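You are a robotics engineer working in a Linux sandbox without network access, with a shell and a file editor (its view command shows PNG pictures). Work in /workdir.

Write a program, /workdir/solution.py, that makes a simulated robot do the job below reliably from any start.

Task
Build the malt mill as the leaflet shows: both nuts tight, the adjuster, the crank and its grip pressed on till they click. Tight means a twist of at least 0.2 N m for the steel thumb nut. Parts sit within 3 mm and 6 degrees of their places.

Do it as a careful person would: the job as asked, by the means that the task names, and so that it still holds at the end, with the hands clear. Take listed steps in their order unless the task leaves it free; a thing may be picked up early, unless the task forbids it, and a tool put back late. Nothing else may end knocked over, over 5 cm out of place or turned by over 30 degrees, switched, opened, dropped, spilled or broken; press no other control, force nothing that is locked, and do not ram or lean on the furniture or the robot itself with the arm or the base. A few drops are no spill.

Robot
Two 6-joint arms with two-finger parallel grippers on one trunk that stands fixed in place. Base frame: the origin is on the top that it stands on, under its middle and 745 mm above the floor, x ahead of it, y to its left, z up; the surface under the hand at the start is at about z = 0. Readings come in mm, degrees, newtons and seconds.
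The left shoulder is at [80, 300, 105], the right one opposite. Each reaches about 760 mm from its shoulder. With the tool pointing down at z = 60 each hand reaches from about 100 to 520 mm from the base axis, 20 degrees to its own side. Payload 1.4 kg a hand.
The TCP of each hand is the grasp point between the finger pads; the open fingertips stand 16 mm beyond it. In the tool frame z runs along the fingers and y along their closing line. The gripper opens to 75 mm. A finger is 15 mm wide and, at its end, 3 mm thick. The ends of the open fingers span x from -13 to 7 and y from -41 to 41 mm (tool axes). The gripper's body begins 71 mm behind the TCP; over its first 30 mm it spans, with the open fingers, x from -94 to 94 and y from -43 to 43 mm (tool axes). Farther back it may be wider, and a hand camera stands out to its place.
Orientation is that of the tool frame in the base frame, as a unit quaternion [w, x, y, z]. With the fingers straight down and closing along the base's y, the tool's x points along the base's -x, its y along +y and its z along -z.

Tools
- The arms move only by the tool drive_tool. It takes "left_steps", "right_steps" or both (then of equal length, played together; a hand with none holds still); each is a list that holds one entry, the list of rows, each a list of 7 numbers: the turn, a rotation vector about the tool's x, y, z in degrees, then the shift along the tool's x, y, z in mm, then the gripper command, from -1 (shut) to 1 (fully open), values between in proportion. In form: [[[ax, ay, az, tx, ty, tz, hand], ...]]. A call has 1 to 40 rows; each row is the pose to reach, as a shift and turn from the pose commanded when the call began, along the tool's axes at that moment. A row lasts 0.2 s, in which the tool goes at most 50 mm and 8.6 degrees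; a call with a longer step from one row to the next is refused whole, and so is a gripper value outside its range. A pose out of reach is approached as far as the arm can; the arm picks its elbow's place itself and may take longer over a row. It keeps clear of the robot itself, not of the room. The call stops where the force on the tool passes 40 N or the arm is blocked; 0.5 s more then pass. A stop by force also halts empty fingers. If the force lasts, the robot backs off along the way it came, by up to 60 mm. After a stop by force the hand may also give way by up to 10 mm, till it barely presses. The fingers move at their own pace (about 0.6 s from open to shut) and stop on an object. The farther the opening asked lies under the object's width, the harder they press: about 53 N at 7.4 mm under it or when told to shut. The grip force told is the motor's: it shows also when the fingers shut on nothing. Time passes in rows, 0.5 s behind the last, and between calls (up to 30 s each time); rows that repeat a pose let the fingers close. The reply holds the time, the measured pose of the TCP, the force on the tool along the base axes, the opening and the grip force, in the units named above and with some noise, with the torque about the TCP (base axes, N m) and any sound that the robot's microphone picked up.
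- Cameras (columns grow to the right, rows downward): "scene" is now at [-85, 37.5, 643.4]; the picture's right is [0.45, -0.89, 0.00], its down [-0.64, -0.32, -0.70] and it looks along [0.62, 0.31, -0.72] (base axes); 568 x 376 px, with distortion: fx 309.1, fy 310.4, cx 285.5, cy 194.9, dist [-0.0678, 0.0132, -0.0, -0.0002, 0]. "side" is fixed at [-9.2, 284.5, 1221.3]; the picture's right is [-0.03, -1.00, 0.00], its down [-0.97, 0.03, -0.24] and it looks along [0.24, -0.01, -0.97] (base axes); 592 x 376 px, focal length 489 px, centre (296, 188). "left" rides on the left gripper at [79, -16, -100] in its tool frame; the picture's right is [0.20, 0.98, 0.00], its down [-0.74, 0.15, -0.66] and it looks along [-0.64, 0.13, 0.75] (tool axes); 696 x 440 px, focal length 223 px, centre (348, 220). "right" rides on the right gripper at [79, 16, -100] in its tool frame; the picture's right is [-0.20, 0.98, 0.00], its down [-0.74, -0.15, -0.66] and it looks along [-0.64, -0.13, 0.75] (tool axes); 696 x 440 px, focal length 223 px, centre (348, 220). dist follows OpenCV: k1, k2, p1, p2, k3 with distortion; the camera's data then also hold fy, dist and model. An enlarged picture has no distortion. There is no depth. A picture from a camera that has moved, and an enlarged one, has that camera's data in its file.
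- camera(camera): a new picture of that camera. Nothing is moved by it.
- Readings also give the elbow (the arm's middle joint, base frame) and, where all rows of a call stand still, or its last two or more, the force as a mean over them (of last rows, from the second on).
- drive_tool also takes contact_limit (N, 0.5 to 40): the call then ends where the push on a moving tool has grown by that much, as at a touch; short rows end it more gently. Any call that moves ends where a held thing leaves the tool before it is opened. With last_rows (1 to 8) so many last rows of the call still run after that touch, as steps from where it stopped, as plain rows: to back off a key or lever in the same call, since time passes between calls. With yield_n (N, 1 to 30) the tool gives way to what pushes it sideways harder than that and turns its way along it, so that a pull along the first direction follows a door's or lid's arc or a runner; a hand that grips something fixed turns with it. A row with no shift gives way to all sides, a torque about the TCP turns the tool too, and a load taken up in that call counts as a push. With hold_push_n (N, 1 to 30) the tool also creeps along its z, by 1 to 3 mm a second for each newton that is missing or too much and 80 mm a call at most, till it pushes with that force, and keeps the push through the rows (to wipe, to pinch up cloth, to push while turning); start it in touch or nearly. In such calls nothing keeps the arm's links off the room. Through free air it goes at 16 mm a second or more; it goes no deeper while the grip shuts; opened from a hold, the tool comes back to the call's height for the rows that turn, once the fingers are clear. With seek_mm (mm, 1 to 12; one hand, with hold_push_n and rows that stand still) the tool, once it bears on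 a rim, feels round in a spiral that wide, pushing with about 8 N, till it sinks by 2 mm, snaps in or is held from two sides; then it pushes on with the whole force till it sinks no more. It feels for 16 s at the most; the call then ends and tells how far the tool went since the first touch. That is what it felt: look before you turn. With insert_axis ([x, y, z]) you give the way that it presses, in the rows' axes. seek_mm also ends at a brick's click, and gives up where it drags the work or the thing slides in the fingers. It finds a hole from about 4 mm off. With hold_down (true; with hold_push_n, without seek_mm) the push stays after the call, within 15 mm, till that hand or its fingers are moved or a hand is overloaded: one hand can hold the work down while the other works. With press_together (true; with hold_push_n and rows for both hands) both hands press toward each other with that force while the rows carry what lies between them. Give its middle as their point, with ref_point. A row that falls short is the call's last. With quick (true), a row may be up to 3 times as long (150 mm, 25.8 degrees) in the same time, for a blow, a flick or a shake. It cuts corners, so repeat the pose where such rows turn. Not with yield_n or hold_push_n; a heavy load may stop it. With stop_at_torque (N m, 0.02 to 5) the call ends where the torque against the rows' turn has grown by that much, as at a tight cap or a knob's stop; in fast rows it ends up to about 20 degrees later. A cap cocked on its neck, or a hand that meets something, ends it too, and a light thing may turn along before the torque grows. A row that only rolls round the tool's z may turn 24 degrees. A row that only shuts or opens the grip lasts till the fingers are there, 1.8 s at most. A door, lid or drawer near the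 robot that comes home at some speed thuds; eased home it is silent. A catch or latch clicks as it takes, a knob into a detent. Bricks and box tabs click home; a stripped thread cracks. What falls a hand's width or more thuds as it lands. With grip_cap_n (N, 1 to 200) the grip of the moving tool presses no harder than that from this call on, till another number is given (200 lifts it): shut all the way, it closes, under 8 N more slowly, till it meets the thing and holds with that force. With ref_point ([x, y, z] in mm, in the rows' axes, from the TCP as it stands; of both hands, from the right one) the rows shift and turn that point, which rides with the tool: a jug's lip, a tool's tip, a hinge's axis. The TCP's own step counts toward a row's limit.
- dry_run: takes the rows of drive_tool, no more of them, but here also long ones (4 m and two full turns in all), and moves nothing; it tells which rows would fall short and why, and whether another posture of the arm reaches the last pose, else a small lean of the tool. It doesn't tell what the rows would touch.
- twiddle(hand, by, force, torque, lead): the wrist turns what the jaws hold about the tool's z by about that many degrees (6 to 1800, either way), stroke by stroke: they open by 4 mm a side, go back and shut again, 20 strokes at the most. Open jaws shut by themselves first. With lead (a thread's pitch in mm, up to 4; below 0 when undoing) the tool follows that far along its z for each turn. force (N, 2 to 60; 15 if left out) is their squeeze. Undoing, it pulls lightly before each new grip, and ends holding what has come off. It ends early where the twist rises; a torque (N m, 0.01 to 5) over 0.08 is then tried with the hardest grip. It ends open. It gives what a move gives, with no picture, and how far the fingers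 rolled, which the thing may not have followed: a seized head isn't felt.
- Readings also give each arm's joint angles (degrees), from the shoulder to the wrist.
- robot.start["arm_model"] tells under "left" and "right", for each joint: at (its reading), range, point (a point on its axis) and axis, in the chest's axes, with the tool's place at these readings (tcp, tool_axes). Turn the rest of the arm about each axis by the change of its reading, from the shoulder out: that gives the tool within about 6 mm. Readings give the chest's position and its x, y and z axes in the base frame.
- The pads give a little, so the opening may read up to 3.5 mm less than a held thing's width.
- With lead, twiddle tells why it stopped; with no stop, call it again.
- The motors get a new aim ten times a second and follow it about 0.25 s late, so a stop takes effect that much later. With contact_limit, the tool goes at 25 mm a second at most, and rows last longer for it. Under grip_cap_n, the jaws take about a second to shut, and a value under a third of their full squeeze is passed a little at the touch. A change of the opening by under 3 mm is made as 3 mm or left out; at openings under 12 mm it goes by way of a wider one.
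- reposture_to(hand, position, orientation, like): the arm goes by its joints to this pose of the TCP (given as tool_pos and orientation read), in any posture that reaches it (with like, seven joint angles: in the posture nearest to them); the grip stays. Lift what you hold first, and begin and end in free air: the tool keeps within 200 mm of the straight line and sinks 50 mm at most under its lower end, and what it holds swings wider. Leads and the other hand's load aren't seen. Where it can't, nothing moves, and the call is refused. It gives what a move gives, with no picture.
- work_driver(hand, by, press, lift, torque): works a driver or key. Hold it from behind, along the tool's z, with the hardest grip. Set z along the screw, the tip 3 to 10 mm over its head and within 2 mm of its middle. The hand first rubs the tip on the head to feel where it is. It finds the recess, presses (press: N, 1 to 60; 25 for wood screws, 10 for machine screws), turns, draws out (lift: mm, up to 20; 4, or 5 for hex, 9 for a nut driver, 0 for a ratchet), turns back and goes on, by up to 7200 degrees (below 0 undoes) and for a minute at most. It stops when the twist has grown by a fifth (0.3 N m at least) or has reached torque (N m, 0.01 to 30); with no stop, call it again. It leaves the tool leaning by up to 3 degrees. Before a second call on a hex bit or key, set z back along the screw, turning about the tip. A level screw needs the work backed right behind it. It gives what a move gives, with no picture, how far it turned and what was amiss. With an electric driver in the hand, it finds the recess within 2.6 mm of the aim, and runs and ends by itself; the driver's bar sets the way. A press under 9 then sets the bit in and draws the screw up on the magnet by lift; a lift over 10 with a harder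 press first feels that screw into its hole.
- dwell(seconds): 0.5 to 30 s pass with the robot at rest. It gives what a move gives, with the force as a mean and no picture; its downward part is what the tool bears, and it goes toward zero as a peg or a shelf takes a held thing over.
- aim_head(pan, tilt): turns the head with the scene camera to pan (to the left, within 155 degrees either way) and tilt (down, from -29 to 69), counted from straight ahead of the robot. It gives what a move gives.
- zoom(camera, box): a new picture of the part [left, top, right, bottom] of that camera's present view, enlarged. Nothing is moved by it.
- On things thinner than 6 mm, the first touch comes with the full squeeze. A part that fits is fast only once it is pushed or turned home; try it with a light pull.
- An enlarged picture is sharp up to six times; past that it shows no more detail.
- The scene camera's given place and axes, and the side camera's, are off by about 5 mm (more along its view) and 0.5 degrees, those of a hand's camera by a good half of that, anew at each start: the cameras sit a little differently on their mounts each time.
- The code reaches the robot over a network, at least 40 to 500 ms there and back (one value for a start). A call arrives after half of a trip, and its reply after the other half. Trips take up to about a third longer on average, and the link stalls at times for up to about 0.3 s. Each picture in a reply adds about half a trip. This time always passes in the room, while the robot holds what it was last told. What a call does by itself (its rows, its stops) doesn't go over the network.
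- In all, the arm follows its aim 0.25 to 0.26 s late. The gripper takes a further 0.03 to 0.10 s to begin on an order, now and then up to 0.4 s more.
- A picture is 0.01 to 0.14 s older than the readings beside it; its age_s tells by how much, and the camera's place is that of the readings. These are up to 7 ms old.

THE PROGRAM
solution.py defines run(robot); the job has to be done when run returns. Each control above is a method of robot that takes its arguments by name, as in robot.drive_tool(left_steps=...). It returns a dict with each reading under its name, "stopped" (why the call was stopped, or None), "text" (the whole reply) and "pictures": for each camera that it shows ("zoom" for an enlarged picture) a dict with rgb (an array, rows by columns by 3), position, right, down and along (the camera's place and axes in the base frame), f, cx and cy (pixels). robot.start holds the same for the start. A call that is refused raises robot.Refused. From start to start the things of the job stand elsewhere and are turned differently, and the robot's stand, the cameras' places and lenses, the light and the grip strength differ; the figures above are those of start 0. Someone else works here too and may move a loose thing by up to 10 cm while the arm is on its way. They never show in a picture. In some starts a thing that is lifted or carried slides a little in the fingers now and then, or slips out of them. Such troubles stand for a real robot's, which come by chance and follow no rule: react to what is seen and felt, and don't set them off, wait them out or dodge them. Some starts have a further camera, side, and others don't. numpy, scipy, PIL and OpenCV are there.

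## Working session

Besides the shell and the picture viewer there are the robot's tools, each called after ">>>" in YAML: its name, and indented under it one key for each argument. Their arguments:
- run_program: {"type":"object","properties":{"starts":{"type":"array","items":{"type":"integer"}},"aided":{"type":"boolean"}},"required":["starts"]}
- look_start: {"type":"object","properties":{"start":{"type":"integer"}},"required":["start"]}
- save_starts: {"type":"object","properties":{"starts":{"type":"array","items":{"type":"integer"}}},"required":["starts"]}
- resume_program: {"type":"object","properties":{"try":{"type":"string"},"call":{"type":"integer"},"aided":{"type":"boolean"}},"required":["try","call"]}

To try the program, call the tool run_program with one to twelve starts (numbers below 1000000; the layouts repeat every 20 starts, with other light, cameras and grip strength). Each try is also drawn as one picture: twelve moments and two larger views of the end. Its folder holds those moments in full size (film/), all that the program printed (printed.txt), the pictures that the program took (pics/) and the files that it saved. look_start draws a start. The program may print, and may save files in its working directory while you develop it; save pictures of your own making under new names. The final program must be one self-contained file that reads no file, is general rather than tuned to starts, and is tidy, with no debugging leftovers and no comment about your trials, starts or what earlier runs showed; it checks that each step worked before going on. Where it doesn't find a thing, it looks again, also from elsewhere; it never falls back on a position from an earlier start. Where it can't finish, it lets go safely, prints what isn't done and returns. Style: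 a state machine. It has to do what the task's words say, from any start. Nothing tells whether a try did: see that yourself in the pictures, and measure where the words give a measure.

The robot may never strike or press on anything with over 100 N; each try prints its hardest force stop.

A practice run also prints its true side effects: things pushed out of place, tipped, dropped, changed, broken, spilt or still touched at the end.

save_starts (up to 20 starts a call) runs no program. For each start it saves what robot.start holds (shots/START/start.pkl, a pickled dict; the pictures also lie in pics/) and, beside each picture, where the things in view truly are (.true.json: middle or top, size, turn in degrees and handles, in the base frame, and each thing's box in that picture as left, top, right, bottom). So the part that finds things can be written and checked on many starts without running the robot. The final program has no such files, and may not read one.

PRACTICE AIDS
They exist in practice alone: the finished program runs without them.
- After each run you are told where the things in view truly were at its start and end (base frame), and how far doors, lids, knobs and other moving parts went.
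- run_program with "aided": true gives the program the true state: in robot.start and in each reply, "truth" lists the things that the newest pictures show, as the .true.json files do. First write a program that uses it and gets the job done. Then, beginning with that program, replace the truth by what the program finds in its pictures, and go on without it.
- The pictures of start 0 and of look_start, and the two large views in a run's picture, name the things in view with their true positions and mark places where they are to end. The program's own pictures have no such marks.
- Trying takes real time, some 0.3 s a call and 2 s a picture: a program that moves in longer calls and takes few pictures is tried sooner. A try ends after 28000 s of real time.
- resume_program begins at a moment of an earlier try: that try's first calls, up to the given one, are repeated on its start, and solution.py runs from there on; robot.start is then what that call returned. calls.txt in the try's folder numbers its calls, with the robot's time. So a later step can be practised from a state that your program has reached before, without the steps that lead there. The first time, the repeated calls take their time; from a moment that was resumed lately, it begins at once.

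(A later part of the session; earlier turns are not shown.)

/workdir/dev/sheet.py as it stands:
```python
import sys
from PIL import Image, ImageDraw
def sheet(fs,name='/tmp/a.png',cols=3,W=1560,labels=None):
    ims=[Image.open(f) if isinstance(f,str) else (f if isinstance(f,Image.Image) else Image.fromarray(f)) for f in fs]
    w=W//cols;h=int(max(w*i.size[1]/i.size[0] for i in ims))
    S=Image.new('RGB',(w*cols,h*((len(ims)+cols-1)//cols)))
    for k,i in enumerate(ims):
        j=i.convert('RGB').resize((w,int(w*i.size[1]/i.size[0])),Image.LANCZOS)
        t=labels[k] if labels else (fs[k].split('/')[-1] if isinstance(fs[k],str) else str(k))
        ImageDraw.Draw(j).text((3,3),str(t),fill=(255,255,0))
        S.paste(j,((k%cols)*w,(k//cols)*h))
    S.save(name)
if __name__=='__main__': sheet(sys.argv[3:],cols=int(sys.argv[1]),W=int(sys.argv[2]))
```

```bash
cd /workdir; cat src/l_hand.py
```

```text
# ---------------------------------------------------------------- looking closely

def spread_along(frame, deviations):
    """The covariance of a twist whose standard deviations are given along the axes of a frame."""
    axes = np.kron(np.eye(2), frame[:3, :3])
    return axes @ np.diag(np.square(deviations, dtype=float)) @ axes.T


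def refit(thing, views, spread, pivot=None):
    """The thing's pose after it is moved onto its edges in the views, about the pivot, and the support for that."""
    pivot = thing.kind.middle if pivot is None else pivot
    fit = refine(Shape().add(thing.kind.shape, -pivot), thing.frame @ shift(pivot), views, spread,
                 (1.5, 1.0, 0.6, 0.3, 0.2))
    return fit.frame @ shift(-pivot), fit.support


class Mill:
    """The base and the parts that sit on it."""

    def __init__(self, base):
        self.base, self.parts = base, []

    def seat(self, step):
        return self.base.frame @ shift(step.seat)

    def swung(self, frame, angles):
        """A pose turned about the crank's axis."""
        axis = self.base.frame @ shift([ROLLER_X, 0, 0])
        return axis @ turn(2, angles) @ inverse(axis) @ frame

    def whole(self):
        shape = Shape().add(BASE.shape, np.zeros(3))
        for part in self.parts:
            if part.kind not in (CRANK, GRIP):
                shape.add(part.kind.shape, apply(inverse(self.base.frame), part.frame[:3, 3]))
        return Thing(Kind("mill", shape), self.base.frame)

    def move_to(self, frame):
        move = level([*frame[:2, 3], heading(frame[:3, 0])]) @ inverse(self.base.frame)
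        for thing in (self.base, *self.parts):
            thing.frame = move @ thing.frame

    def search(self, view):
        """Finds the mill in a wide view, where it may have been pushed by a hand's width."""
        shape, frame = self.whole().kind.shape, self.base.frame
        leads = [best_of(shape, displaced(frame, 112, 4, [yaw]), [view], 4) for yaw in range(-36, 37, 4)]
        leads = [frame] + [lead for lead, _ in sorted(leads, key=lambda lead: -lead[1])[:3]]
        fits = [refine(shape, lead, [view], [0.3, 0.3, 3, 5, 5, 1], (4, 2.5, 1.5, 1, 0.6)) for lead in leads]
        log("search", [10 * fit.support for fit in fits], views=[view], things=[Thing(Kind("mill", shape), max(fits, key=lambda fit: fit.support).frame)])
        self.move_to(max(fits, key=lambda fit: fit.support).frame)

    def locate(self, views):
        """Corrects the mill's place by views that show much of it, and returns how it lies off that in them."""
        whole = self.whole()
        whole.frame = best_of(whole.kind.shape, displaced(whole.frame, 5, 1, (-3, -1.5, 0, 1.5, 3)), views[:1], 1.5)[0]
        frame, support = refit(whole, views, [0.3, 0.3, 1, 2, 2, 1], 40 * UP)
        log("mill", support, offset_from(frame, self.base.frame), views=views, things=[Thing(whole.kind, frame)])
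        if support < 0.2:
            raise Trouble("the mill is not where it was")
        self.move_to(frame)
        return frame @ inverse(self.base.frame)

    def offset(self, views):
        """How the mill lies off its place, by the little that the calibration misses in the posture of the views."""
        whole = self.whole()
        frame, support = refit(whole, views, [0.15, 0.15, 0.25, 0.7, 0.7, 0.7], 60 * UP)
        log("offset", support, offset_from(frame, self.base.frame), views=views, things=[Thing(whole.kind, frame)])
        return frame @ inverse(self.base.frame), support


# ---------------------------------------------------------------- the skills of the hand

PECKS = [(0, 0, 0)] * 3 + [*apply(spins(60), [1.3, 0, 0])[[0, 3, 1, 4, 2, 5]], (0, 0, 0), *apply(spins(36), [2.4, 0, 0])]
THREAD_PITCH = 1.25


class Hand:
    """Takes, carries and fits parts, guided by its camera."""

    def __init__(self, arm):
        self.arm, self.room, self.grasp = arm, arm.room, None

    def carried(self):
        """The held part, where it is in the room."""
        return Thing(self.room.held.kind, self.arm.tool @ self.room.held.frame)

    def look(self, points):
        return take_view(self.arm, points)

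    def look_from(self, points, distances, tilts, apart_from=(), above=0.0):
        """Goes to a near viewpoint with a free sight, unlike those of some views, and takes a picture of the points."""
        middle = points.mean(0)
        for leeway in (0, 15, 45):
            postures, ways = viewpoints(self.room, points, (distances[0], distances[1] + 3 * leeway),
                                        (max(tilts[0] - leeway, 0), min(tilts[1] + leeway, 80)), self.arm.width, above)
            if len(postures) > (leeway < 45) * 5:
                break
        else:
            raise Trouble("no place to look from")
        costs, sights = effort(postures, self.arm.target), middle + ways[:, None] * np.arange(10, 150, 10)[:, None]
        for view in apart_from:
            costs += 12 * np.maximum(35 - angle_between(ways, view.camera[:3, 3] - middle), 0)
        for thing in self.room.things:
            if not thing.is_block and thing.distance(middle) > 0:
                costs += 80 * np.sum(thing.distance(sights) < 6, 1)
        self.arm.travel(postures[costs.argmin()])
        return self.look(points)

    def follow(self, path, fastest=10.0):
        self.arm.glide(path, np.full(len(path), FAR), fastest)

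    def back_off(self):
        self.follow(self.room.way_out(self.room.calibration.tool(self.arm.target), self.arm.width))

    def come_in(self, tool, opening):
        """Goes to a tight pose of the tool by its best straight way in."""
        path = self.room.way_out(tool, opening)
        self.arm.travel(path[-1], opening)
        self.follow(path[::-1], 6)

    def study(self, part):
        """Looks at a resting part from two sides; returns what it turns out to be, and a view of its surroundings."""
        distances, others = np.add((120, 170), part.kind.shape.size / 3), self.room.without(part)
        views = [self.look_from(part.surround(18), distances, (0, 25))]
        wide = self.look(part.surround(60))
        views.append(self.look_from(part.surround(18), distances, (30, 50), views))
        views = [view.among(others, part) for view in views]
        leads = ranked(glance(guess.dropped(others), views, 16) for guess in [part] + twins(part))
        find = ranked(identify(lead.thing.dropped(others), views, others) for lead in leads[:2])[0]
        log("study", part.kind.name, find.thing.kind.name, find.score, offset_from(find.thing.frame, part.frame), views=views, things=[find.thing])
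        return find, wide

    def sight(self, part, expected):
        """Takes one more picture of a resting part and corrects its pose, which may have changed a little."""
        views, tilt = [self.look(part.surround(8)).among(self.room.things, part)], 2 if abs(expected[2, 2]) < 0.99 else 0.3
        frame, support = refit(Thing(part.kind, expected), views, [tilt / 2, tilt / 2, 1, 0.8, 0.8, 0.6])
        moved = best_of(part.kind.shape, displaced(expected, 7, 1, (-4, 0, 4)), views, 1)[0]
        other = refit(Thing(part.kind, moved), views, [tilt, tilt, 3, 2, 2, 0.6])
        if other[1] > support + 0.08:
            frame, support = other
        log("sight", part.kind.name, support, other[1], offset_from(frame, expected), views=views, things=[Thing(part.kind, frame)])
        part.frame = frame
        if support < 0.22 or length(offset_from(frame, expected)[3:]) > 4.5:
            raise Trouble(f"the {part.kind.name} is not where it was")

    def close_in(self, part, plan):
        """Puts the open fingers around a part, looking at it on the way."""
        arm, room = self.arm, self.room
        part.frame = plan.source
        path = room.way_out(part.frame @ plan.grasp.frame, plan.opening)
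        away = room.calibration.tool(path[-1])[:3, 3] - room.calibration.tool(path[0])[:3, 3]
        arm.travel(path[-1], plan.opening)
        for share in (0.55, 0):
            self.sight(part, plan.source)
            arm.slide(shift(share * away) @ part.frame @ plan.grasp.frame, 6)
            arm.settle()
        self.sight(part, plan.source)
        miss = apply(part.frame @ plan.grasp.frame - arm.tool, PAD_POINTS[1])
        log("miss", miss, arm.lag(), arm.width)
        if length(miss) > 3.2:
            raise Trouble(f"the fingers do not get around the {part.kind.name}")

    def take(self, part, plan):
        """Grasps a part as planned and lifts it."""
        arm, room, self.grasp = self.arm, self.room, plan.grasp
        self.close_in(part, plan)
        held = inverse(arm.tool) @ part.frame
        arm.set_jaws(SHUT)
        log("shut", arm.width, arm.reply["left_finger_force"], arm.lag())
        self.check_hold()
        room.things.remove(part)
        room.held = Thing(part.kind, shift([0, -apply(held @ plan.grasp.frame, PAD_POINTS[1])[1], 0]) @ held)
        arm.play([arm.target] * 2, self.weight())
        if plan.rise > LIFT:
            arm.slide(shift(plan.rise * UP) @ arm.tool, 6)
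        self.back_off()
        log("lifted", arm.lag(), arm.reply["left_wrist_force"])
        self.sight_held()

    def weight(self):
        held = self.room.held
        return Load(-held.kind.weight * UP, apply(held.frame, held.kind.centre)) if held else Load()

    def is_holding(self):
        return self.grasp.width - 4.5 < self.arm.width < self.grasp.width + 2

    def check_hold(self):
        if not self.is_holding():
            raise Trouble("the fingers do not hold the part")

    def sight_held(self, views=()):
        """Corrects the pose of the part between the fingers, where it may have slid or turned."""
        self.check_hold()
        views = views or [self.look(self.carried().surround(6))]
        part, tool, pad = self.carried(), views[-1].tool, PAD_POINTS[1]
        views, pivot = [view.among(self.room.things, part) for view in views], apply(inverse(self.room.held.frame), pad)
        angle, aside, deep = grid(np.arange(-30, 31, 2.5), np.arange(-8, 9), np.arange(-6, 7, 3))
        slips = shift(pad + np.outer(aside, (0.8, 0, 0.6)) + np.outer(deep, (-0.6, 0, 0.8))) @ turn(1, angle) @ shift(-pad)
        slipped = best_of(part.kind.shape, tool @ slips @ self.room.held.frame, views[:1], 1.2)[0]
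        frame, support = refit(part, views, spread_along(tool, [1, 2, 1, 0.7, 0.7, 0.7]), pivot)
        other = refit(Thing(part.kind, slipped), views, spread_along(tool, [2, 4, 2, 2.5, 0.7, 2.5]), pivot)
        if other[1] > support + 0.04:
            frame, support = other
        log("held", support, other[1], offset_from(inverse(tool) @ frame, self.room.held.frame), self.arm.width, views=views, things=[Thing(part.kind, frame)])
        if support < 0.15:
            raise Trouble(f"the {part.kind.name} is not to be seen between the fingers")
        self.room.held.frame = inverse(tool) @ frame

    def plan_for(self, spots):
        """How the part, as it is held now, is left on the first of the spots that allows it."""
        grasp = replace(self.grasp, frame=inverse(self.room.held.frame))
        for spot, slack in itertools.product(spots, (5, 2)):
            (cost,), (target,) = hardships(self.room, spot, [grasp], self.room.things, slack)
            if np.isfinite(cost):
                return Plan(cost, grasp, grasp.width + 2 * slack, None, target, spot)
        raise Trouble("the part cannot be left there as it is held")

    def bring(self, plan, height):
        """Carries the held part to a height over its spot; returns the plan, made anew if the part has slid."""
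        arm, room, path = self.arm, self.room, None
        for _ in range(4):
            slip = to_twist(room.held.frame @ plan.grasp.frame)
            if length(slip[:3]) > 6 or length(slip[3:]) > 3.5:
                plan = self.plan_for([plan.spot])
                log("replanned", slip, plan.cost)
            elif path is not None:
                break
            path = room.way_out(plan.spot.lift(height) @ plan.target @ inverse(room.held.frame), arm.width)
            arm.travel(path[-1])
            self.sight_held()
        arm.slide(plan.spot.lift(height) @ plan.target @ inverse(room.held.frame), 6)
        return plan

    def line_up(self, mill, step):
        """Looks at the held part and at the mouth of its seat; returns how the mill and that mouth lie off."""
        mouth = apply(mill.seat(step), step.entry * UP)
        views = [self.look(np.concatenate([around(mouth, 50), self.carried().corners()])), self.look(around(mouth, 22))]
        self.sight_held(views)
        views = [view.behind([self.carried()]) for view in views]
        (fix, support), sway = mill.offset(views), np.zeros(3)
        for host in mill.parts:
            if host.kind is step.loose_host:
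                views = [view.behind(view.blockers + [part for part in mill.parts if part is not host]) for view in views]
                frame, spread = fix @ host.frame, [0.5, 0.5] + [0.05] * 4
                if host.kind is CRANK:
                    frame, spread = best_of(CRANK.shape, frame @ turn(2, np.arange(-20, 21) / 2), views, 1)[0], [0.5] * 6
                frame, support = refit(Thing(host.kind, frame), views, spread, 8 * UP)
                upright = pose(mill.base.frame[:3, :3], host.frame[:3, 3])
                sway = apply(frame @ inverse(upright) - fix, mouth) * [1, 1, 0]
                log("sway", support, sway, views=views[1:], things=[Thing(host.kind, frame)])
        if support < 0.1:
            raise Trouble(f"the seat of the {step.kind.name} is not where it was")
        return fix, sway

    def insert(self, mill, step, plan):
        """Lines the held part up over its seat by sight and lowers it, trying around where it catches."""
        arm, room = self.arm, self.room
        fix, sway, trim, height = np.eye(4), np.zeros(3), np.zeros(3), step.entry + 4

        def tool_at(height):
            aside = peck - trim + sway * np.clip((height - 9) / 18, 0, 1)
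            return shift(aside) @ fix @ plan.spot.lift(height - step.drop) @ plan.target @ inverse(room.held.frame)

        def go(*heights):
            """Goes through the heights and tells how far off the last the part has ended."""
            arm.play(room.calibration.solve(np.array([tool_at(height) for height in heights + heights[-1:]])))
            self.check_hold()
            log("go", heights[-1], peck, trim, arm.lag(room.held.frame[:3, 3]) - trim, arm.push, arm.clicks)
            return arm.lag(room.held.frame[:3, 3]) - trim

        for attempt, peck in enumerate(PECKS):
            if attempt in (0, 2, 9):
                fix, sway = self.line_up(mill, step)
            for _ in range(3):
                off = go(height + 2, height + 2, height + 0.5, height - 1)
                trim[:2] += 0.7 * off[:2]
                if length(off[:2]) < 0.7:
                    break
            aim, idle, behind, floor = height - 1, arm.push, off[2], step.slack - 8
            while aim > floor and length(off[:2]) < 4 and (arm.push < idle + 3.5 or off[2] < behind + 2.5):
                below = [mouth for mouth in (step.entry, *step.catches, floor + 5) if mouth < aim + 5]
                last, aim = aim, max(aim - np.clip(aim - max(below, default=0) - 2, 5, 15), floor)
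                off = go(*np.linspace(last, aim, 5)[1:])
            if aim + off[2] < step.slack and length(off[:2]) < 5:
                return
            height = step.entry + 4
            if length(off[:2]) < 4 and attempt + 1 < len(PECKS):
                height = min(aim + off[2] + 4, height)
            go(*np.linspace(aim, height, int((height - aim) / 4) + 3)[1:])
        raise Trouble(f"the {step.kind.name} does not go in")

    def press(self, force, point, depth):
        """Presses down at a point of the tool, harder and harder till it clicks or slips, and lets up again."""
        arm, clicks = self.arm, self.arm.clicks
        arm.target = arm.joints
        for push in np.linspace(0, force, int(force / 5) + 2)[1:]:
            arm.play([arm.target] * 3, Load(push * UP, point))
            log("press", push, arm.lag(point), arm.reply["left_wrist_force"], arm.clicks)
            if arm.clicks > clicks or -arm.lag(point)[2] > depth + 3 or length(arm.lag(point)[:2]) > 6:
                break
        arm.target = arm.joints
        arm.play([arm.target] * 4, self.weight())

    def poke(self, part, force, depth):
        """Presses on top of a part with the shut fingertips."""
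        tool = plan_poke(self.room, apply(part.frame @ spins(60 if part.kind.is_round else 180), part.kind.crown))
        self.come_in(shift(6 * UP) @ tool, SHUT)
        self.arm.settle(FINGERTIP)
        self.arm.slide(shift(-2 * UP) @ tool, 3)
        self.press(force, FINGERTIP, depth)
        self.back_off()

    def release(self, opening):
        """Lets go of the held part, first only just, so that it comes to rest; returns the part."""
        arm, part = self.arm, self.carried()
        arm.target, arm.bias = arm.joints, np.zeros(6)
        self.room.held = None
        self.room.things.append(part)
        arm.play([arm.target] * 8, Load(), min(self.grasp.width + 2.5, opening))
        arm.set_jaws(opening)
        return part

    def put_down(self, plan):
        """Sets the held part on the mat and returns it."""
        plan = self.bring(plan, 3)
        self.arm.slide(shift(-2 * UP) @ plan.target @ inverse(self.room.held.frame), 2)
        log("down", self.arm.lag(), self.arm.push)
        return self.release(plan.opening)

    def gauge(self, mill, step):
        """Looks at a seat from the side, and from further sides if in doubt; returns the part as it is there, or None."""
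        part, views, shape = Thing(step.kind, mill.seat(step)), [], step.kind.shape
        for _ in range(3):
            pair = [self.look_from(np.r_[around(part.middle(), 55), part.corners()], (150, 220), (45, 70), views),
                    self.look(np.r_[part.surround(8), part.surround(8) + 12 * UP])]
            bare = [view.behind([part]) for view in pair]
            fix = mill.offset(bare)[0] if views or step.kind is GRIP else mill.locate(bare)
            part.frame, seat = mill.seat(step), mill.seat(step)
            views += [view.moved(inverse(fix)).behind([mill.base] + mill.parts) for view in pair]
            guesses = mill.swung(seat, np.arange(-15, 16.0)) if step.kind in (CRANK, GRIP) else displaced(seat, 1.5, 1.5)
            guesses = (shift(np.outer(np.arange(-2, min(step.entry, 44), 0.5), UP))[:, None] @ guesses).reshape(-1, 4, 4)
            frame, _ = max([best_of(shape, some, views[1::2], 0.8) for some in np.array_split(guesses, 5)],
                           key=lambda best: best[1])
            frame, support = refit(Thing(step.kind, frame), views[1::2], [1, 1, 1, 0.7, 0.7, 1.5])
            found = Thing(step.kind, frame)
            log("gauge", step.kind.name, support, offset_from(frame, seat), np.array(off_colour(found, views[1::2])), views=views[-1:], things=[found])
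            if support > 0.3 and (len(views) > 2 or (found.middle() - part.middle())[2] < SEATED):
                return found
        return None

    def screw(self, mill, step, nut):
        """Turns a nut down its thread, stroke by stroke and looking how far it has got, till it is tight."""
        arm, room, seat, fix = self.arm, self.room, mill.seat(step), np.eye(4)
        grasp, first, last = plan_strokes(room, nut, seat)
        height, axis = (nut.frame - seat)[2, 3], apply(inverse(grasp.frame), NUT.centre)
        log("strokes", first, last, describe(seat @ turn(2, first) @ grasp.frame), height)

        def tools(angles):
            """The poses of the tool at some angles of the stroke, following the thread."""
            heights = np.maximum(height + THREAD_PITCH * (np.asarray(angles) - first) / 360, 0)
            return fix @ seat @ shift(np.outer(heights, UP)) @ turn(2, angles) @ grasp.frame

        def swing_to(start, end, pace, **changes):
            angles = np.r_[np.linspace(start, end, int(abs(end - start) / pace) + 2)[1:], end]
            arm.play(room.calibration.solve(tools(angles)), **changes)

        def grip(squeeze):
            arm.squeeze = squeeze
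            arm.set_jaws(SHUT)
            if abs(arm.width - grasp.width + 1) > 4:
                raise Trouble("the fingers do not hold the nut")
            arm.play([arm.target] * 2, Load(step.push * UP, axis))

        def tighten():
            angle = first
            while angle > last and arm.twist < TIGHT:
                start, angle = angle, angle - np.clip(6 * (TIGHT - arm.twist), 0.7, 3)
                swing_to(start, angle, 2)
                log("tight", angle, arm.twist, arm.reply["left_wrist_force"], arm.lag(axis))
            return arm.twist >= TIGHT

        self.come_in(tools([first])[0], STROKE_OPENING)
        resists = tight = False
        for stroke in range(int(5000 / (first - last))):
            if stroke % 3 == 0:
                views = [self.look(around(nut.middle(), 45)), self.look(nut.surround(12))]
                fix = mill.offset([view.behind([nut]) for view in views])[0]
                views, heights = [views[1].behind([mill.base] + mill.parts)], np.arange(-1, height + 3, 0.25)
                frame, agreement = best_of(NUT.shape, fix @ seat @ shift(np.outer(heights, UP)), views, 0.7)
                log("nut", agreement, height, (frame - fix @ seat)[2, 3], views=views, things=[Thing(NUT, frame)])
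                height = (frame - fix @ seat)[2, 3] if agreement > 0.2 else height
                swing_to(first, first, 1)
            arm.settle(axis)
            grip(FIRM if resists else GENTLE)
            if resists:
                tight, resists = tighten(), False
            else:
                swing_to(first, last, 7)
                resists = arm.twist > 0.1 or height < 0.3 and stroke % 3 == 2
                log("stroke", stroke, height, arm.twist, arm.reply["left_wrist_force"], arm.lag(axis), arm.width, arm.reply["left_finger_force"])
            arm.target, arm.bias, arm.squeeze = arm.joints, np.zeros(6), FIRM
            arm.set_jaws(STROKE_OPENING, Load())
            nut.frame = seat @ shift(height * UP)
            if tight:
                return
            height += THREAD_PITCH * (last - first) / 360
            swing_to(last, first, 14, quick=True)
        raise Trouble("the nut does not get tight")
```

```bash
cd /workdir; cat src/m_builder.py; cat dev/h.py
```

```text
# ---------------------------------------------------------------- the job

WORKPLACES = (340, 310, 30), (340, 160, 30), (340, 460, 30), (220, 310, 30)
UNKNOWN_HEIGHT = 170.0  # no loose part stands higher
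PATIENCE = 8  # how often one step may go wrong


class State(Enum):
    CALIBRATE = auto()
    SURVEY = auto()
    INSPECT = auto()
    GRASP = auto()
    PUT_DOWN = auto()
    INSERT = auto()
    CHECK = auto()
    SCREW = auto()
    PRESS = auto()
    RECOVER = auto()
    REGAIN = auto()
    PARK = auto()
    DONE = auto()


@dataclass
class Progress:
    """How far the present step has got."""
    part: Thing = None
    plan: Plan = None
    placed: bool = False
    fast: bool = False
    efforts: int = 0
    failures: int = 0
    lost_at: np.ndarray = None


class Builder:
    """The state machine: each state is a method that does its work and returns the next state."""

    def __init__(self, robot):
        self.room = Room()
        self.arm = Arm(robot, self.room)
        self.hand = Hand(self.arm)
        self.state, self.done, self.now = State.CALIBRATE, 0, Progress()
        self.mill = self.bench = None

    @property
    def step(self):
        return LEAFLET[self.done]

    @property
    def loose(self):
        return [thing for thing in self.room.things if thing.kind in PARTS and thing not in self.mill.parts]

    @property
    def missing(self):
        """The kinds of the parts that are still needed and whose places are not known."""
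        needed, known = Counter(step.kind for step in LEAFLET[self.done:]), Counter(part.kind for part in self.loose)
        return list((needed - known).elements())

    def arrange(self, loose):
        """Sets up the room with these loose parts in it."""
        fixed = [self.mill.base, self.bench] + surroundings(self.bench.frame, loose) + TRUNK
        self.room.things = fixed + self.mill.parts + loose

    def advance(self):
        try:
            self.state = getattr(self, self.state.name.lower())()
        except (Trouble, ValueError) as trouble:
            log("TROUBLE", self.done, self.state.name, repr(trouble), "" if isinstance(trouble, Trouble) else traceback.format_exc())
            self.now.failures += 1
            self.state = State.RECOVER if self.now.failures <= PATIENCE else State.PARK
            print(f"step {self.done + 1}: {trouble}")

    def calibrate(self):
        """Finds the mill's base and learns from pictures of it where the hand truly is."""
        arm, room, hand = self.arm, self.room, self.hand
        room.things = [block((100, -250, 0), (700, 950, UNKNOWN_HEIGHT)), block((580, -450, 0), (780, 1050, 600))] + TRUNK
        arm.reset()
        if not self.now.failures:
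            arm.glide(np.linspace(arm.target, arm.target + [0, -13, -7, -2, 0, 0], 10), np.full(10, 20.0), jaws=SHUT)
        for place in np.array(WORKPLACES, float):
            view = hand.look_from(patch(place, 200), (380, 430), (0, 12))
            base = spot_base(view, place)
            if base is not None:
                break
        else:
            raise Trouble("the base is not to be seen")
        sightings = [(view.stance, inverse(view.camera) @ base)]
        room.calibration, base = calibrate(sightings)
        arm.target = arm.joints
        outline = np.r_[np.stack(grid((-112, 0, 112), (-68, 68), [-20]), 1), np.stack(grid((-75, 75), (-15, 15), [128]), 1)]
        postures, chosen = viewpoints(room, apply(base, outline), (240, 320), (0, 45), SHUT)[0], [arm.target]
        for _ in range(11):
            chosen.append(postures[np.min([length((postures - c) * [1, 1, 1, 1, 1, 0.6]) for c in chosen], 0).argmax()])
        del chosen[0]
        while chosen:
            arm.travel(chosen.pop(effort(np.array(chosen), arm.target).argmin()))
            view = hand.look(apply(base, outline))
            fit = sight_base(view, base, 36 if len(sightings) < 5 else 9)
            if fit.support > 0.45:
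                sightings.append((view.stance, inverse(view.camera) @ fit.frame))
                room.calibration, base = calibrate(sightings)
                arm.target = arm.joints
        log("cal", len(sightings), np.std([offset_from(room.calibration.tool(room.calibration.joints(s)) @ room.calibration.mount @ m, base) for s, m in sightings], 0), room.calibration.errors[0])
        if len(sightings) < 9:
            raise Trouble("the base was not seen well enough")
        self.mill, self.bench = Mill(Thing(BASE, base)), Thing(BENCH, base @ BENCH_FROM_BASE)
        self.arrange([])
        return State.SURVEY

    def survey(self):
        """Looks for the missing parts around the place where one was lost, or else for all parts everywhere."""
        room, bench, near, spent = self.room, self.bench, self.now.lost_at, []
        if near is None:
            places = [apply(bench.frame, (x, y, 20)) for row, y in enumerate(np.linspace(-370, 420, 6))
                      for x in (-195, -35, 120)[::(-1) ** row]]
            area, floors = bench.frame[:3, 3] + [[-330, -490, 0], [250, 530, 0]], (0, MAT_TOP, 26)
        else:
            places = apply(spins(72), [70, 0, 0]) + [*near[:2], 20]
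            area, floors = near + [[-190], [190]], (0, MAT_TOP, 28, 42, 144)
        self.arm.set_jaws(SHUT)
        views = [self.hand.look_from(patch(place, 125), (290, 350), (0, 10), above=UNKNOWN_HEIGHT + 20) for place in places]
        if near is None:
            bench.frame = refine(BENCH.shape, bench.frame, views, [0.01, 0.01, 0.5, 3, 3, 0.01], (4, 2.5, 1.5, 1, 0.6)).frame
            self.arrange([])
        self.now.part = self.now.lost_at = None
        LOG.get("views", lambda *a: 0)(views)
        for patience in (3, 6, 12):
            if self.missing:
                finds = find_parts(self.missing, Sweep(views, *area, room.things, floors), spent, patience)
                self.arrange(self.loose + [find.thing for find in finds])
                log("found", [(find.thing.kind.name, round(find.score, 2), find.thing.middle().round().tolist()) for find in finds].__repr__())
                spent += [find.thing for find in finds if find.score < 0.75 and not self.confirm(find.thing)]
        log("missing", [kind.name for kind in self.missing].__repr__())
        if self.missing and near is not None:
            return State.SURVEY
        if self.missing and (not self.done + self.now.failures or all(part.kind is not self.step.kind for part in self.loose)):
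            raise Trouble(f"a {self.missing[0].name} is not to be found")
        return State.INSPECT

    def confirm(self, part):
        """Corrects a part and those near it by a close look, and forgets those that are not there; says if it is."""
        find, wide = self.hand.study(part)
        there = find.score > 0.4 and (find.thing.kind is part.kind or find.thing.kind in self.missing)
        gone = [] if there else [part]
        if there:
            part.kind, part.frame = find.thing.kind, find.thing.frame
        for other in self.loose:
            views = [wide.among(self.room.things, other)]
            if other is not part and other.is_near(part, 45) and views[0].shows(other.skin()).mean() > 0.8:
                find = home_in(other, views, self.room.without(other))
                log("near", other.kind.name, find.score, offset_from(find.thing.frame, other.frame))
                other.frame = find.thing.frame if find.score > 0.6 else other.frame
        self.arrange([other for other in self.loose if other not in gone])
        return there

    def inspect(self):
        """Picks a part for the present step and takes a close look at it."""
        now, parts = self.now, [part for part in self.loose if part.kind is self.step.kind]
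        if now.part not in self.loose:
            if not parts:
                return State.SURVEY
            now.part = max(parts, key=lambda part: part.frame[2, 2])
        if self.confirm(now.part):
            return State.GRASP
        now.lost_at = now.part.middle()
        raise Trouble(f"the {now.part.kind.name} is gone from its place")

    def grasp(self):
        """Takes the part for the mill, or for the mat if it must be grasped anew or only lies in the way."""
        now, part, goal = self.now, self.now.part, goal_of(self.step, self.mill.base)
        spot = goal if part.kind is self.step.kind else anywhere(self.room, self.bench, part)
        now.plan = plan_move(self.room, self.bench, part, spot, self.rise_of(part))
        if not now.plan:
            others = [other for other in self.loose if other is not part and (other.is_near(part, 40) or other.kind is part.kind)]
            now.part = self.room.random.choice(others or [part])
            raise Trouble(f"no way to grasp the {part.kind.name}")
        log("PLAN", self.done, part.kind.name, now.plan.cost, now.plan.grasp.width, now.plan.opening, describe(now.plan.source @ now.plan.grasp.frame), describe(now.plan.target @ now.plan.grasp.frame), now.plan.spot is goal)
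        self.hand.take(part, now.plan)
        return State.INSERT if now.plan.spot is goal else State.PUT_DOWN

    def rise_of(self, part):
        """How far a part has to be lifted to come free, which is farther where it is caught over its seat."""
        offset = apply(inverse(self.mill.seat(self.step)), part.middle()) - part.kind.middle
        return max(self.step.entry + 5 - offset[2], LIFT) if length(offset[:2]) < 6 else LIFT

    def put_down(self):
        part = self.hand.put_down(self.now.plan)
        self.now.part, self.now.efforts = part if part.kind is self.step.kind else None, self.now.efforts + 1
        self.hand.back_off()
        if self.now.efforts > 6:
            raise Trouble(f"the {part.kind.name} does not get into a grasp that fits")
        return State.INSPECT

    def insert(self):
        now, step, hand, clicks = self.now, self.step, self.hand, self.arm.clicks
        now.plan = hand.bring(now.plan, step.entry + 4 - step.drop)
        hand.insert(self.mill, step, now.plan)
        hand.press(step.push, self.room.held.frame[:3, 3], step.slack)
        now.placed, now.efforts, now.fast = True, 0, self.arm.clicks > clicks
        now.part = hand.release(now.plan.opening)
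        hand.back_off()
        return State.CHECK

    def check(self):
        """Looks whether the part sits in its place, and goes on to the next step only if it does."""
        now, step, mill = self.now, self.step, self.mill
        found = self.hand.gauge(mill, step)
        seat = mill.seat(step)
        self.arrange([part for part in self.loose if part is not now.part] + [found] * bool(found))
        now.part, now.placed = found, bool(found)
        if not found:
            now.lost_at = seat[:3, 3]
            return State.SURVEY
        height = (found.middle() - apply(seat, step.kind.middle))[2]
        loose = step.kind is NUT and not now.fast
        if loose or now.efforts < 2 and (height > SEATED or step.clicks and not now.fast):
            now.efforts += 1
            return State.SCREW if step.kind is NUT else State.PRESS
        if height > 2 * SEATED:
            now.placed, now.efforts = step.kind is NUT, 0
            raise Trouble(f"the {step.kind.name} does not go down")
        now.part.frame = seat @ turn(2, heading((inverse(seat) @ found.frame)[:3, 0]) * (step.kind is CRANK))
        mill.parts.append(now.part)
        log("DONE", self.done, step.kind.name, height, self.arm.reply["time_s"])
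        self.done, self.now, self.room.dislike = self.done + 1, Progress(), np.zeros((3, 3))
        return State.INSPECT if self.done < len(LEAFLET) else State.PARK

    def screw(self):
        self.hand.screw(self.mill, self.step, self.now.part)
        self.now.fast = True
        self.hand.back_off()
        return State.CHECK

    def press(self):
        step, clicks = self.step, self.arm.clicks
        depth = (self.now.part.frame - self.mill.seat(step))[2, 3]
        self.hand.poke(self.now.part, CLICK_PUSH if step.clicks else 15, depth)
        self.now.fast |= self.arm.clicks > clicks
        return State.CHECK

    def recover(self):
        """Frees the hand after something went wrong: a held part is left on its seat or put on the mat."""
        now, arm, room, hand = self.now, self.arm, self.room, self.hand
        if not self.mill:
            return State.CALIBRATE
        arm.squeeze, arm.load, room.dislike = FIRM, hand.weight(), room.random.normal(0, 2, (3, 3))
        arm.target, arm.bias = arm.joints, np.zeros(6)
        if arm.reply["stopped"]:
            with suppress(Trouble):
                arm.reset()
        if room.held:
            part = hand.carried()
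            offset = apply(inverse(self.mill.seat(self.step)), part.middle()) - part.kind.middle
            on_seat = part.kind is self.step.kind and length(offset[:2]) < 6 and offset[2] < self.step.entry
            if not hand.is_holding():
                room.held, now.part, now.placed, now.lost_at = None, part, on_seat, None if on_seat else part.middle()
                room.things += [part] * int(on_seat)
            elif on_seat:
                now.part, now.placed = hand.release(hand.grasp.width + 5), True
            else:
                hand.back_off()
                now.part = hand.put_down(hand.plan_for([anywhere(room, self.bench, part)] + anyhow(room, self.bench, part)))
        elif arm.jaws == SHUT and arm.width > 3:
            arm.set_jaws(min(arm.width + 7, OPEN), Load())
        arm.play([arm.target], Load())
        hand.back_off()
        return State.REGAIN

    def regain(self):
        """Makes sure of the mill's place and takes up the step again."""
        now, mill, hand = self.now, self.mill, self.hand
        mill.search(hand.look_from(patch(mill.base.frame[:3, 3], 200), (360, 420), (10, 35), above=UNKNOWN_HEIGHT))
        mill.locate([hand.look_from(mill.whole().surround(10), (230, 300), (25, 50))])
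        if now.placed or self.step.kind in self.missing and now.failures % 4 == 0:
            return State.CHECK
        return State.SURVEY if now.lost_at is not None or now.failures % 3 == 0 else State.INSPECT

    def park(self):
        """Lets go of what is still held, takes the hand well clear and says what is not done."""
        arm, room, hand = self.arm, self.room, self.hand
        with suppress(Trouble, ValueError):
            arm.reset()
            if room.held:
                arm.slide(shift(hand.carried().dropped(room.things).middle() - hand.carried().middle()) @ arm.tool, 5)
        with suppress(Trouble, ValueError):
            if room.held or arm.jaws == SHUT and arm.width > 3:
                room.held = None
                arm.set_jaws(min(arm.width + 8, OPEN), Load())
            if self.mill:
                hand.back_off()
                hand.look_from(self.mill.whole().surround(40), (330, 400), (10, 45), above=250)
        undone = [step.kind.name for step in LEAFLET[self.done:]]
        print("Not done: " + ", ".join(undone) if undone else "The mill is built.")
        return State.DONE


def run(robot):
    builder = Builder(robot)
    while builder.state is not State.DONE:
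        builder.advance()
import sys;sys.path.insert(0,'/workdir/dev')
from lib import *
import lib
class Aided(Builder):
    def survey(self):
        if self.mill.parts or self.loose or self.now.failures: return super().survey()
        T=truth(self.layout);plate=[t for t in T if 'plate' in t['name']][0]['centre']
        self.arrange(truth_things(T,move=self.bench.frame@shift([100-plate[0],-plate[1],0])));return State.INSPECT
def keep_views(V):
    LOG['sv']=LOG.get('sv',0)+1;b=LOG['b']
    pickle.dump(([(pack(v),v.tool,v.camera) for v in V],b.bench.frame,b.mill.base.frame,[(t.kind.name,t.frame) for t in b.mill.parts],[(t.kind.name,t.frame) for t in b.loose]),open('survey%d.pkl'%LOG['sv'],'wb'))
def run(robot,until=16,state=None,cls=Builder,fix=None,subset=None):
    st=int(os.getcwd().split('start')[-1])
    if isinstance(state,dict): state=state[st]
    if state and not state.endswith('pkl'): state='%s/states/%s.pkl'%tuple(state.split(':'))
    if subset and st in subset: lib.LEAFLET=[LEAFLET[i] for i in subset[st]];cls=Aided
    robot=Counted(robot,int(state.split('/')[-1][:-4]) if state else 0)
    b=load_state('/workdir/runs/'+state,robot) if state else cls(robot)
    b.layout=st%20;LOG['views']=keep_views;LOG['b']=b
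    if fix: fix(b)
    while b.state is not State.DONE and (b.done<until or until==16):
        t=time.process_time();b.advance();save_state(b,robot,'%s t=%.0f cpu=%.0f'%(b.state.name,b.arm.reply['time_s'],time.process_time()-t))
```

```bash
cd /workdir; cat dev/lib.py; ls runs | tail -8; for s in 100 103 109 113; do echo == $s; grep -n -E "TROUBLE|DONE" runs/026_start$s/log.txt | cut -c1-150; done
```

```text
import re,glob,os,sys,pickle,time,json,traceback
for _f in sorted(glob.glob('/workdir/src/*.py')): exec(compile(open(_f).read(),_f,'exec'))
np.set_printoptions(precision=2,suppress=True,linewidth=190)
cv2.setNumThreads(1)
sys.path.insert(0,'/workdir/dev')
from sheet import sheet
def bright(rgb): return (255*(rgb/255.)**.75).astype('u1')
def overlay(v,items,zoom=1,crop=None,spacing=1.5):
    im=cv2.resize(bright(v.rgb),None,fx=zoom,fy=zoom,interpolation=cv2.INTER_CUBIC);allp=[]
    for k,it in enumerate(items):
        sh,fr=(it.kind.shape,it.frame) if hasattr(it,'kind') else it
        _,px,_=v.outline(sh,fr,spacing);px=(px+.5)*zoom-.5;allp.append(px)
        for p in px: cv2.circle(im,tuple(map(int,np.round(p*8))),4,[(0,255,255),(255,0,255),(0,255,0),(255,255,0)][k%4],-1,cv2.LINE_AA,3)
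    if crop and sum(map(len,allp)):
        p=np.concatenate(allp);c=(p.min(0)+p.max(0))/2;h=max((np.ptp(p,axis=0)/[1.4,1]).max()/2*crop,20)
        im=cv2.getRectSubPix(im,(int(2.8*h),int(2*h)),tuple(map(float,c)))
    return im
def truth(start):
    out={}
    for c in('scene','side','left','right'):
        for t in json.load(open(f'/workdir/shots/{start%20}/pics/000_{c}.true.json'))['things']: out[(t['name'],*t['centre'])]=t
    return list(out.values())
def pack(v): return dict(rgb=v.rgb,f=v.focal,cx=v.centre[0]+.5,cy=v.centre[1]+.5,joints=v.stance.joints,torques=v.stance.torques,opening=v.opening)
def unpack(d): return View(d,Stance(d['joints'],d['torques']),d['opening'])
def survey_data(s,run='012'):
    f=f'/workdir/runs/{run}_start{s}/views.pkl';cd,B=pickle.load(open(f.replace('views','cal'),'rb'));c=Calibration(**cd)
    return [unpack(d).place(c) for d in pickle.load(open(f,'rb'))],c,B
STARTS=(0,22,3,45,66,8,29,12,57,38)
NAMES={'bronze bush':BUSH,'short idler roller':SHORT_ROLLER,'white thrust ring':RING,'black spacer tube':TUBE,'red end plate':PLATE,'steel thumb nut':NUT,'yellow gap adjuster':ADJUSTER,'green crank':CRANK,'wooden crank grip':GRIP}
def kind_of(name): return LONG_ROLLER if name.startswith('long') else NAMES.get(name)
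def true_parts(s,bench):
    T=[(kind_of(t['name']),np.array(t['centre']),t['tilt']) for t in truth(s) if kind_of(t['name'])]
    T+={2:[(RING,np.array([301,711,5.]),0)],9:[(RING,np.array([292,698,11.]),90)],12:[(BUSH,np.array([129,335,8.]),0)]}.get(s%20,[])
    return [(k,apply(bench,c-[310 if s%20==12 else 360,320,0]),t) for k,c,t in T]
def truth_things(T,bench_true=None,move=np.eye(4),flip=1):
    out=[]
    for t in T:
        k=kind_of(t['name'])
        if not k: continue
        tilt=t['tilt']
        if k is CRANK: R=turn(2,t['yaw']+180*(flip>0))@turn(0,-tilt)
        elif k is PLATE: R=turn(2,t['yaw'])
        else: R=turn(2,t['yaw']+90*flip)@turn(1,tilt)
        out.append(Thing(k,move@shift(t['centre'])@R@shift(-k.shape.corners.mean(0))))
    return out
def describe(tool): return 'tilt%d/%d z%d'%(angle_between(-tool[:3,2],UP)*np.sign(tool[2,0]+1e-6),heading(tool[:3,0]),tool[2,3])
LOG=dict(n=0,robot=None)
def log(*a,views=(),things=()):
    f=lambda x:('%.2f'%x if isinstance(x,(float,np.floating)) else np.array2string(np.asarray(x),precision=1,separator=' ').replace('  ',' ') if isinstance(x,(list,np.ndarray)) else str(x))
    r=LOG['robot'];tag=''
    if r is not None:
        for v in views:
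            LOG['n']+=1;tag+=' #%d'%LOG['n'];os.makedirs('ov',exist_ok=True)
            cv2.imwrite('ov/%03d.jpg'%LOG['n'],overlay(v,things,spacing=2)[...,::-1])
            pickle.dump((pack(v),v.tool,v.camera,[(t.kind.name,t.frame) for t in things],[(t.kind.name,t.frame) for t in v.blockers]),open('ov/%03d.pkl'%LOG['n'],'wb'))
    open('log.txt','a').write(' '.join(map(f,a))+tag+(' @%d'%r.calls if r else '')+'\n')
class Counted:
    def __init__(s,robot,calls=0): s.robot,s.calls,s.start,s.Refused=robot,calls,robot.start,robot.Refused;LOG['robot']=s
    def __getattr__(s,n):
        def f(**k):
            s.calls+=1;r=getattr(s.robot,n)(**k)
            odd=[l for l in r.get('text','').split('\n') if l.strip() and not l.startswith(('left_','right_','time_s','chest','head pan','left joints allow')) and 'times; it has' not in l]
            if odd: log('ROBOT',n,' / '.join(odd)[:200])
            return r
        return f
KINDS={k.name:k for k in PARTS+(BASE,BENCH)}
def save_state(obj,robot,tag):
    class P(pickle.Pickler):
        def persistent_id(s,o):
            if o is robot: return 'robot'
            if isinstance(o,Kind) and KINDS.get(o.name) is o: return 'K'+o.name
            if isinstance(o,Step): return "S%d"%LEAFLET.index(o)
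            if isinstance(o,dict) and 'pictures' in o: return {k:v for k,v in o.items() if k!='pictures'}
    os.makedirs('states',exist_ok=True);P(open('states/%d.pkl'%robot.calls,'wb')).dump(obj);log('STATE',tag)
def load_state(path,robot):
    class U(pickle.Unpickler):
        def persistent_load(s,i): return i if isinstance(i,dict) else robot if i=='robot' else KINDS[i[1:]] if i[0]=='K' else LEAFLET[int(i[1:])]
    return U(open(path,'rb')).load()
def load_ov(run,n):
    d,tool,cam,T,Bl=pickle.load(open('/workdir/runs/%s/ov/%03d.pkl'%(run,n),'rb'));v=unpack(d);v.tool,v.camera=tool,cam
    v.blockers=[Thing(KINDS[k],f) for k,f in Bl if k in KINDS];return v,[Thing(KINDS.get(k,BASE),f) for k,f in T]
025_start1
025_start13
025_start3
025_start6
026_start100
026_start103
026_start109
026_start113
== 100
14:TROUBLE 0 SURVEY Trouble('a short roller is not to be found')  @93
45:DONE 0 bush 0.93 287.50 @136
72:DONE 1 bush 1.28 345.60 @172
116:DONE 2 long roller -0.21 456.80 @233
128:TROUBLE 3 INSPECT Trouble('the short roller is gone from its place')  @291
142:TROUBLE 3 INSPECT Trouble('the short roller is gone from its place')  @328
163:TROUBLE 3 SURVEY Trouble('a short roller is not to be found')  @402
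175:TROUBLE 3 INSPECT Trouble('the short roller is gone from its place')  @461
199:TROUBLE 3 SURVEY Trouble('a short roller is not to be found')  @534
253:DONE 3 short roller 0.44 1398.60 @652
311:DONE 4 ring -1.24 1559.70 @740
341:DONE 5 ring 0.87 1619.80 @779
376:DONE 6 tube -0.28 1702.10 @824
411:DONE 7 tube -0.76 1786.40 @868
415:TROUBLE 8 GRASP Trouble('no way to grasp the end plate')  @873
429:TROUBLE 8 GRASP Trouble('the fingers do not get around the crank')  @893
452:TROUBLE 8 GRASP Trouble('no way to grasp the end plate')  @931
465:TROUBLE 8 GRASP Trouble('no way to grasp the end plate')  @984
473:TROUBLE 8 GRASP Trouble('no way to grasp the end plate')  @995
481:TROUBLE 8 GRASP Trouble('no way to grasp the end plate')  @1006
496:TROUBLE 8 GRASP Trouble('no way to grasp the end plate')  @1064
504:TROUBLE 8 GRASP Trouble('no way to grasp the end plate')  @1075
512:TROUBLE 8 GRASP Trouble('no way to grasp the end plate')  @1086
514:STATE DONE t=2382 cpu=0 @1090
== 103
42:DONE 0 bush 0.06 249.70 @112
70:DONE 1 bush -0.05 319.10 @149
101:DONE 2 long roller 0.41 392.80 @189
110:TROUBLE 3 GRASP Trouble('the fingers do not get around the short roller')  @203
158:DONE 3 short roller 0.56 582.00 @274
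188:DONE 4 ring -0.08 655.90 @315
218:DONE 5 ring -1.18 732.90 @354
252:DONE 6 tube -1.08 829.80 @397
256:TROUBLE 7 GRASP Trouble('no way to grasp the tube')  @402
263:TROUBLE 7 INSPECT Trouble('the tube is gone from its place')  @413
284:TROUBLE 7 INSPECT Trouble('the tube is gone from its place')  @492
335:DONE 7 tube 0.05 1206.00 @564
365:DONE 8 end plate 0.53 1276.50 @606
395:DONE 9 bush 1.08 1344.30 @645
426:DONE 10 bush 0.73 1414.50 @685
675:DONE 11 nut -0.15 2029.20 @1056
805:DONE 12 nut 0.20 2497.80 @1316
861:DONE 13 adjuster 1.29 2633.10 @1393
914:DONE 14 crank 0.91 2757.90 @1468
965:DONE 15 grip 0.13 2887.10 @1541
967:STATE DONE t=2895 cpu=0 @1545
== 109
43:DONE 0 bush 0.21 321.30 @126
72:DONE 1 bush 0.09 412.10 @167
100:DONE 2 long roller -0.09 494.00 @206
131:DONE 3 short roller 0.64 598.80 @250
161:DONE 4 ring 0.92 691.90 @291
301:TROUBLE 5 INSERT Trouble('the ring does not go in')  @435
336:DONE 5 ring 0.45 1104.00 @486
371:DONE 6 tube -0.40 1210.90 @532
406:DONE 7 tube -0.02 1321.50 @576
442:DONE 8 end plate 0.00 1422.10 @623
476:DONE 9 bush -0.04 1511.00 @669
507:DONE 10 bush 0.21 1593.70 @710
625:DONE 11 nut -0.53 2079.70 @949
751:DONE 12 nut -0.21 2587.00 @1202
810:DONE 13 adjuster 1.09 2745.50 @1282
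886:DONE 14 crank 0.78 3021.80 @1402
933:DONE 15 grip 0.94 3158.30 @1470
935:STATE DONE t=3169 cpu=0 @1474
== 113
11:TROUBLE 0 SURVEY Trouble('a short roller is not to be found')  @79
142:TROUBLE 0 INSERT Trouble('the bush does not go in')  @218
177:DONE 0 bush 0.25 576.60 @270
205:DONE 1 bush 0.54 647.90 @307
234:DONE 2 long roller -0.07 728.10 @347
285:DONE 3 short roller 0.89 1010.20 @463
315:DONE 4 ring -0.29 1095.20 @503
344:DONE 5 ring 0.05 1167.20 @541
378:DONE 6 tube -0.13 1271.50 @586
415:DONE 7 tube -0.57 1385.90 @632
469:DONE 8 end plate 0.55 1503.30 @695
503:DONE 9 bush 0.30 1587.40 @739
533:DONE 10 bush -0.12 1673.00 @777
541:TROUBLE 11 GRASP Trouble('the nut is not where it was')  @791
641:DONE 11 nut -0.65 2146.50 @1004
648:TROUBLE 12 GRASP Trouble('the nut is not where it was')  @1014
740:DONE 12 nut -1.18 2585.10 @1215
791:DONE 13 adjuster 0.19 2720.80 @1286
805:TROUBLE 14 PUT_DOWN Trouble('the part cannot be left there as it is held')  @1307
818:TROUBLE 14 GRASP Trouble('the crank is not where it was')  @1330
871:DONE 14 crank 1.10 2992.60 @1408
931:TROUBLE 15 GRASP Trouble('the fingers do not hold the part')  @1505
938:TROUBLE 15 INSPECT Trouble('the grip is gone from its place')  @1516
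959:TROUBLE 15 SURVEY Trouble('a grip is not to be found')  @1600
970:TROUBLE 15 INSPECT Trouble('the grip is gone from its place')  @1653
983:DONE 15 grip 0.87 3572.20 @1673
985:STATE DONE t=3583 cpu=0 @1677
```

```bash
cd /workdir; sed -n '534,545p;642,650p;792,822p' runs/026_start113/log.txt | cut -c1-170; echo; sed -n '102,112p' runs/026_start103/log.txt | cut -c1-170; echo; sed -n '416,430p' runs/026_start100/log.txt | cut -c1-170
```

```text
STATE INSPECT t=1673 cpu=1 @777
study nut nut 0.96 [-1.5 -2.1 -2.9 0.5 -1.4 2. ] #212 #213 @782
STATE GRASP t=1683 cpu=3 @782
PLAN 11 nut 14.05 23.60 33.60 tilt-50/-170 z32 tilt-49/161 z171 True @782
sight nut 0.53 0.53 [ 0.1 -0.  0.  0.  0.5 0.8] #214 @784
sight nut 0.53 0.52 [ 0. -0.  0.  0.1 0.4 0.7] #215 @788
sight nut 0.19 0.19 [ 0. -0.1 -3.9 -6.8 -6.7 0. ] #216 @791
TROUBLE 11 GRASP Trouble('the nut is not where it was')  @791
STATE RECOVER t=1706 cpu=7 @791
STATE REGAIN t=1710 cpu=0 @793
search [5.7 5.7 5.7 5.8] #217 @795
mill 0.57 [0.1 0.1 0.1 0.7 0.2 1.1] #218 @797
STATE INSPECT t=2146 cpu=1 @1004
study nut nut 0.99 [-2.1 -2.4 -0.3 0.1 -0.7 -0.6] #257 #258 @1009
STATE GRASP t=2156 cpu=3 @1009
PLAN 12 nut 13.92 23.60 33.60 tilt-40/179 z33 tilt-39/-163 z172 True @1009
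sight nut 0.64 0.57 [ 0.  0.  0.  0.2 -0.1 0.5] #259 @1011
sight nut 0.00 0.00 [0. 0. 0. 0. 0. 0.] #260 @1014
TROUBLE 12 GRASP Trouble('the nut is not where it was')  @1014
STATE RECOVER t=2174 cpu=8 @1014
STATE REGAIN t=2178 cpu=0 @1016
STATE INSPECT t=2721 cpu=1 @1286
study crank crank 0.75 [-0.2 -0.9 0.1 0.3 -0.5 0.3] #321 #322 @1291
STATE GRASP t=2731 cpu=1 @1291
PLAN 14 crank 23.97 22 32 tilt10/89 z39 tilt25/-29 z44 False @1291
sight crank 0.49 0.51 [-0.  0.2 -0.1 -0.6 0.1 0.5] #323 @1293
sight crank 0.50 0.50 [ 0.  0.1 0.2 -0.5 0.7 -0.1] #324 @1296
sight crank 0.46 0.47 [ 0.  0.  0.5 -0.7 0.4 -0.1] #325 @1300
miss [-0.3 0.1 0.9] [ 0.2 -0.4 -1. ] 32.00 @1300
shut 20.70 53.90 [-0.1 -0.2 -1.4] @1301
lifted [-0.5 0.8 -4.3] [ 0.5 0. -1.5] @1303
held 0.58 0.38 [ 0.6 0.2 1.2 -0.4 -0. -0.3] 20.70 #326 @1304
STATE PUT_DOWN t=2780 cpu=26 @1304
held 0.68 0.68 [ -2.2 -28.8 -0.8 -8.9  0.3 -16.4] 20.70 #327 @1307
TROUBLE 14 PUT_DOWN Trouble('the part cannot be left there as it is held')  @1307
STATE RECOVER t=2794 cpu=2 @1307
held 0.72 0.73 [-0.2 -0.1 -0.1 0.1 0.1 -0.1] 20.70 #328 @1310
down [-0.4 -0.  3. ] 1.60 @1312
STATE REGAIN t=2813 cpu=2 @1316
search [5.5 5.5 5.4 5.5] #329 @1318
mill 0.40 [0.2 0.2 0.1 0. 0.4 0.1] #330 @1320
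STATE INSPECT t=2827 cpu=4 @1320
study crank crank 0.65 [ -6. -19.2  2.5 12.2 -3. -16.2] #331 #332 @1325
STATE GRASP t=2836 cpu=2 @1325
PLAN 14 crank 11.82 6.80 16.80 tilt-32/-113 z49 tilt-29/179 z209 True @1325
sight crank 0.26 0.26 [-0.2 -0.1 6.  3.2 1.7 0.8] #333 @1327
sight crank 0.24 0.24 [-0.2 0.1 7.5 7.3 2.7 -0.4] #334 @1330
TROUBLE 14 GRASP Trouble('the crank is not where it was')  @1330
STATE RECOVER t=2847 cpu=2 @1330
STATE REGAIN t=2851 cpu=0 @1332
search [5.4 5.4 5.4 5.4] #335 @1334
mill 0.46 [ 0.  0.2 0.3 -0.6 1.2 -1.5] #336 @1336

STATE INSPECT t=393 cpu=1 @189
study short roller short roller 0.87 [ 9.8 1.3 0.2 -1. -0.1 1.2] #54 #55 @194
STATE GRASP t=402 cpu=1 @194
PLAN 3 short roller 46.55 32 42 tilt-29/-168 z36 tilt-30/-29 z37 False @194
sight short roller 0.46 0.45 [ 0. -0.3 -0.4 0.8 0.1 1.1] #56 @196
sight short roller 0.44 0.43 [ 0.1 -0.3 -0.4 0.7 -0.1 1. ] #57 @199
sight short roller 0.44 0.44 [ 0. -0.2 -0.4 0.6 -0.1 1.3] #58 @203
miss [-0.5 0.6 3.4] [ 0.4 -0.6 -3.1] 41.90 @203
TROUBLE 3 GRASP Trouble('the fingers do not get around the short roller')  @203
STATE RECOVER t=432 cpu=15 @203
STATE REGAIN t=436 cpu=0 @205

STATE RECOVER t=1795 cpu=17 @873
STATE REGAIN t=1815 cpu=0 @875
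search [4.4 4.4 4.5 4.4] #216 @877
mill 0.42 [-0.4 0.  0.2 0. -0.3 1.1] #217 @879
STATE INSPECT t=1823 cpu=2 @879
study crank crank 0.85 [ 1.  3. -0.2 0.7 -0.3 8.6] #218 #219 @884
near nut 1.19 [-0.5 0.3 3.2 1.1 -0.7 -1.7] @884
STATE GRASP t=1832 cpu=2 @884
PLAN 8 crank 15.82 21.20 31.20 tilt4/-148 z37 tilt0/-60 z36 False @884
sight crank 0.42 0.42 [ 3.6 -4. -0.2 -0.7 0.8 -2.8] #220 @886
sight crank 0.36 0.39 [ 2.5 -2.1 -0.1 -0.2 0.4 -1.1] #221 @889
sight crank 0.35 0.36 [ 1.7 -2.2 -0.3 -0.3 -0.2 -2.6] #222 @893
miss [ 0.4 1.3 -4.4] [-0.5 -1.8 2.9] 30.00 @893
TROUBLE 8 GRASP Trouble('the fingers do not get around the crank')  @893
STATE RECOVER t=1862 cpu=18 @893
```

```bash
cd /workdir; R=runs/026_start113/ov; python3 dev/sheet.py 3 1500 $R/215.jpg $R/216.jpg $R/259.jpg $R/260.jpg $R/331.jpg $R/332.jpg $R/333.jpg $R/334.jpg runs/026_start100/ov/222.jpg
```

```text
(no output)
```

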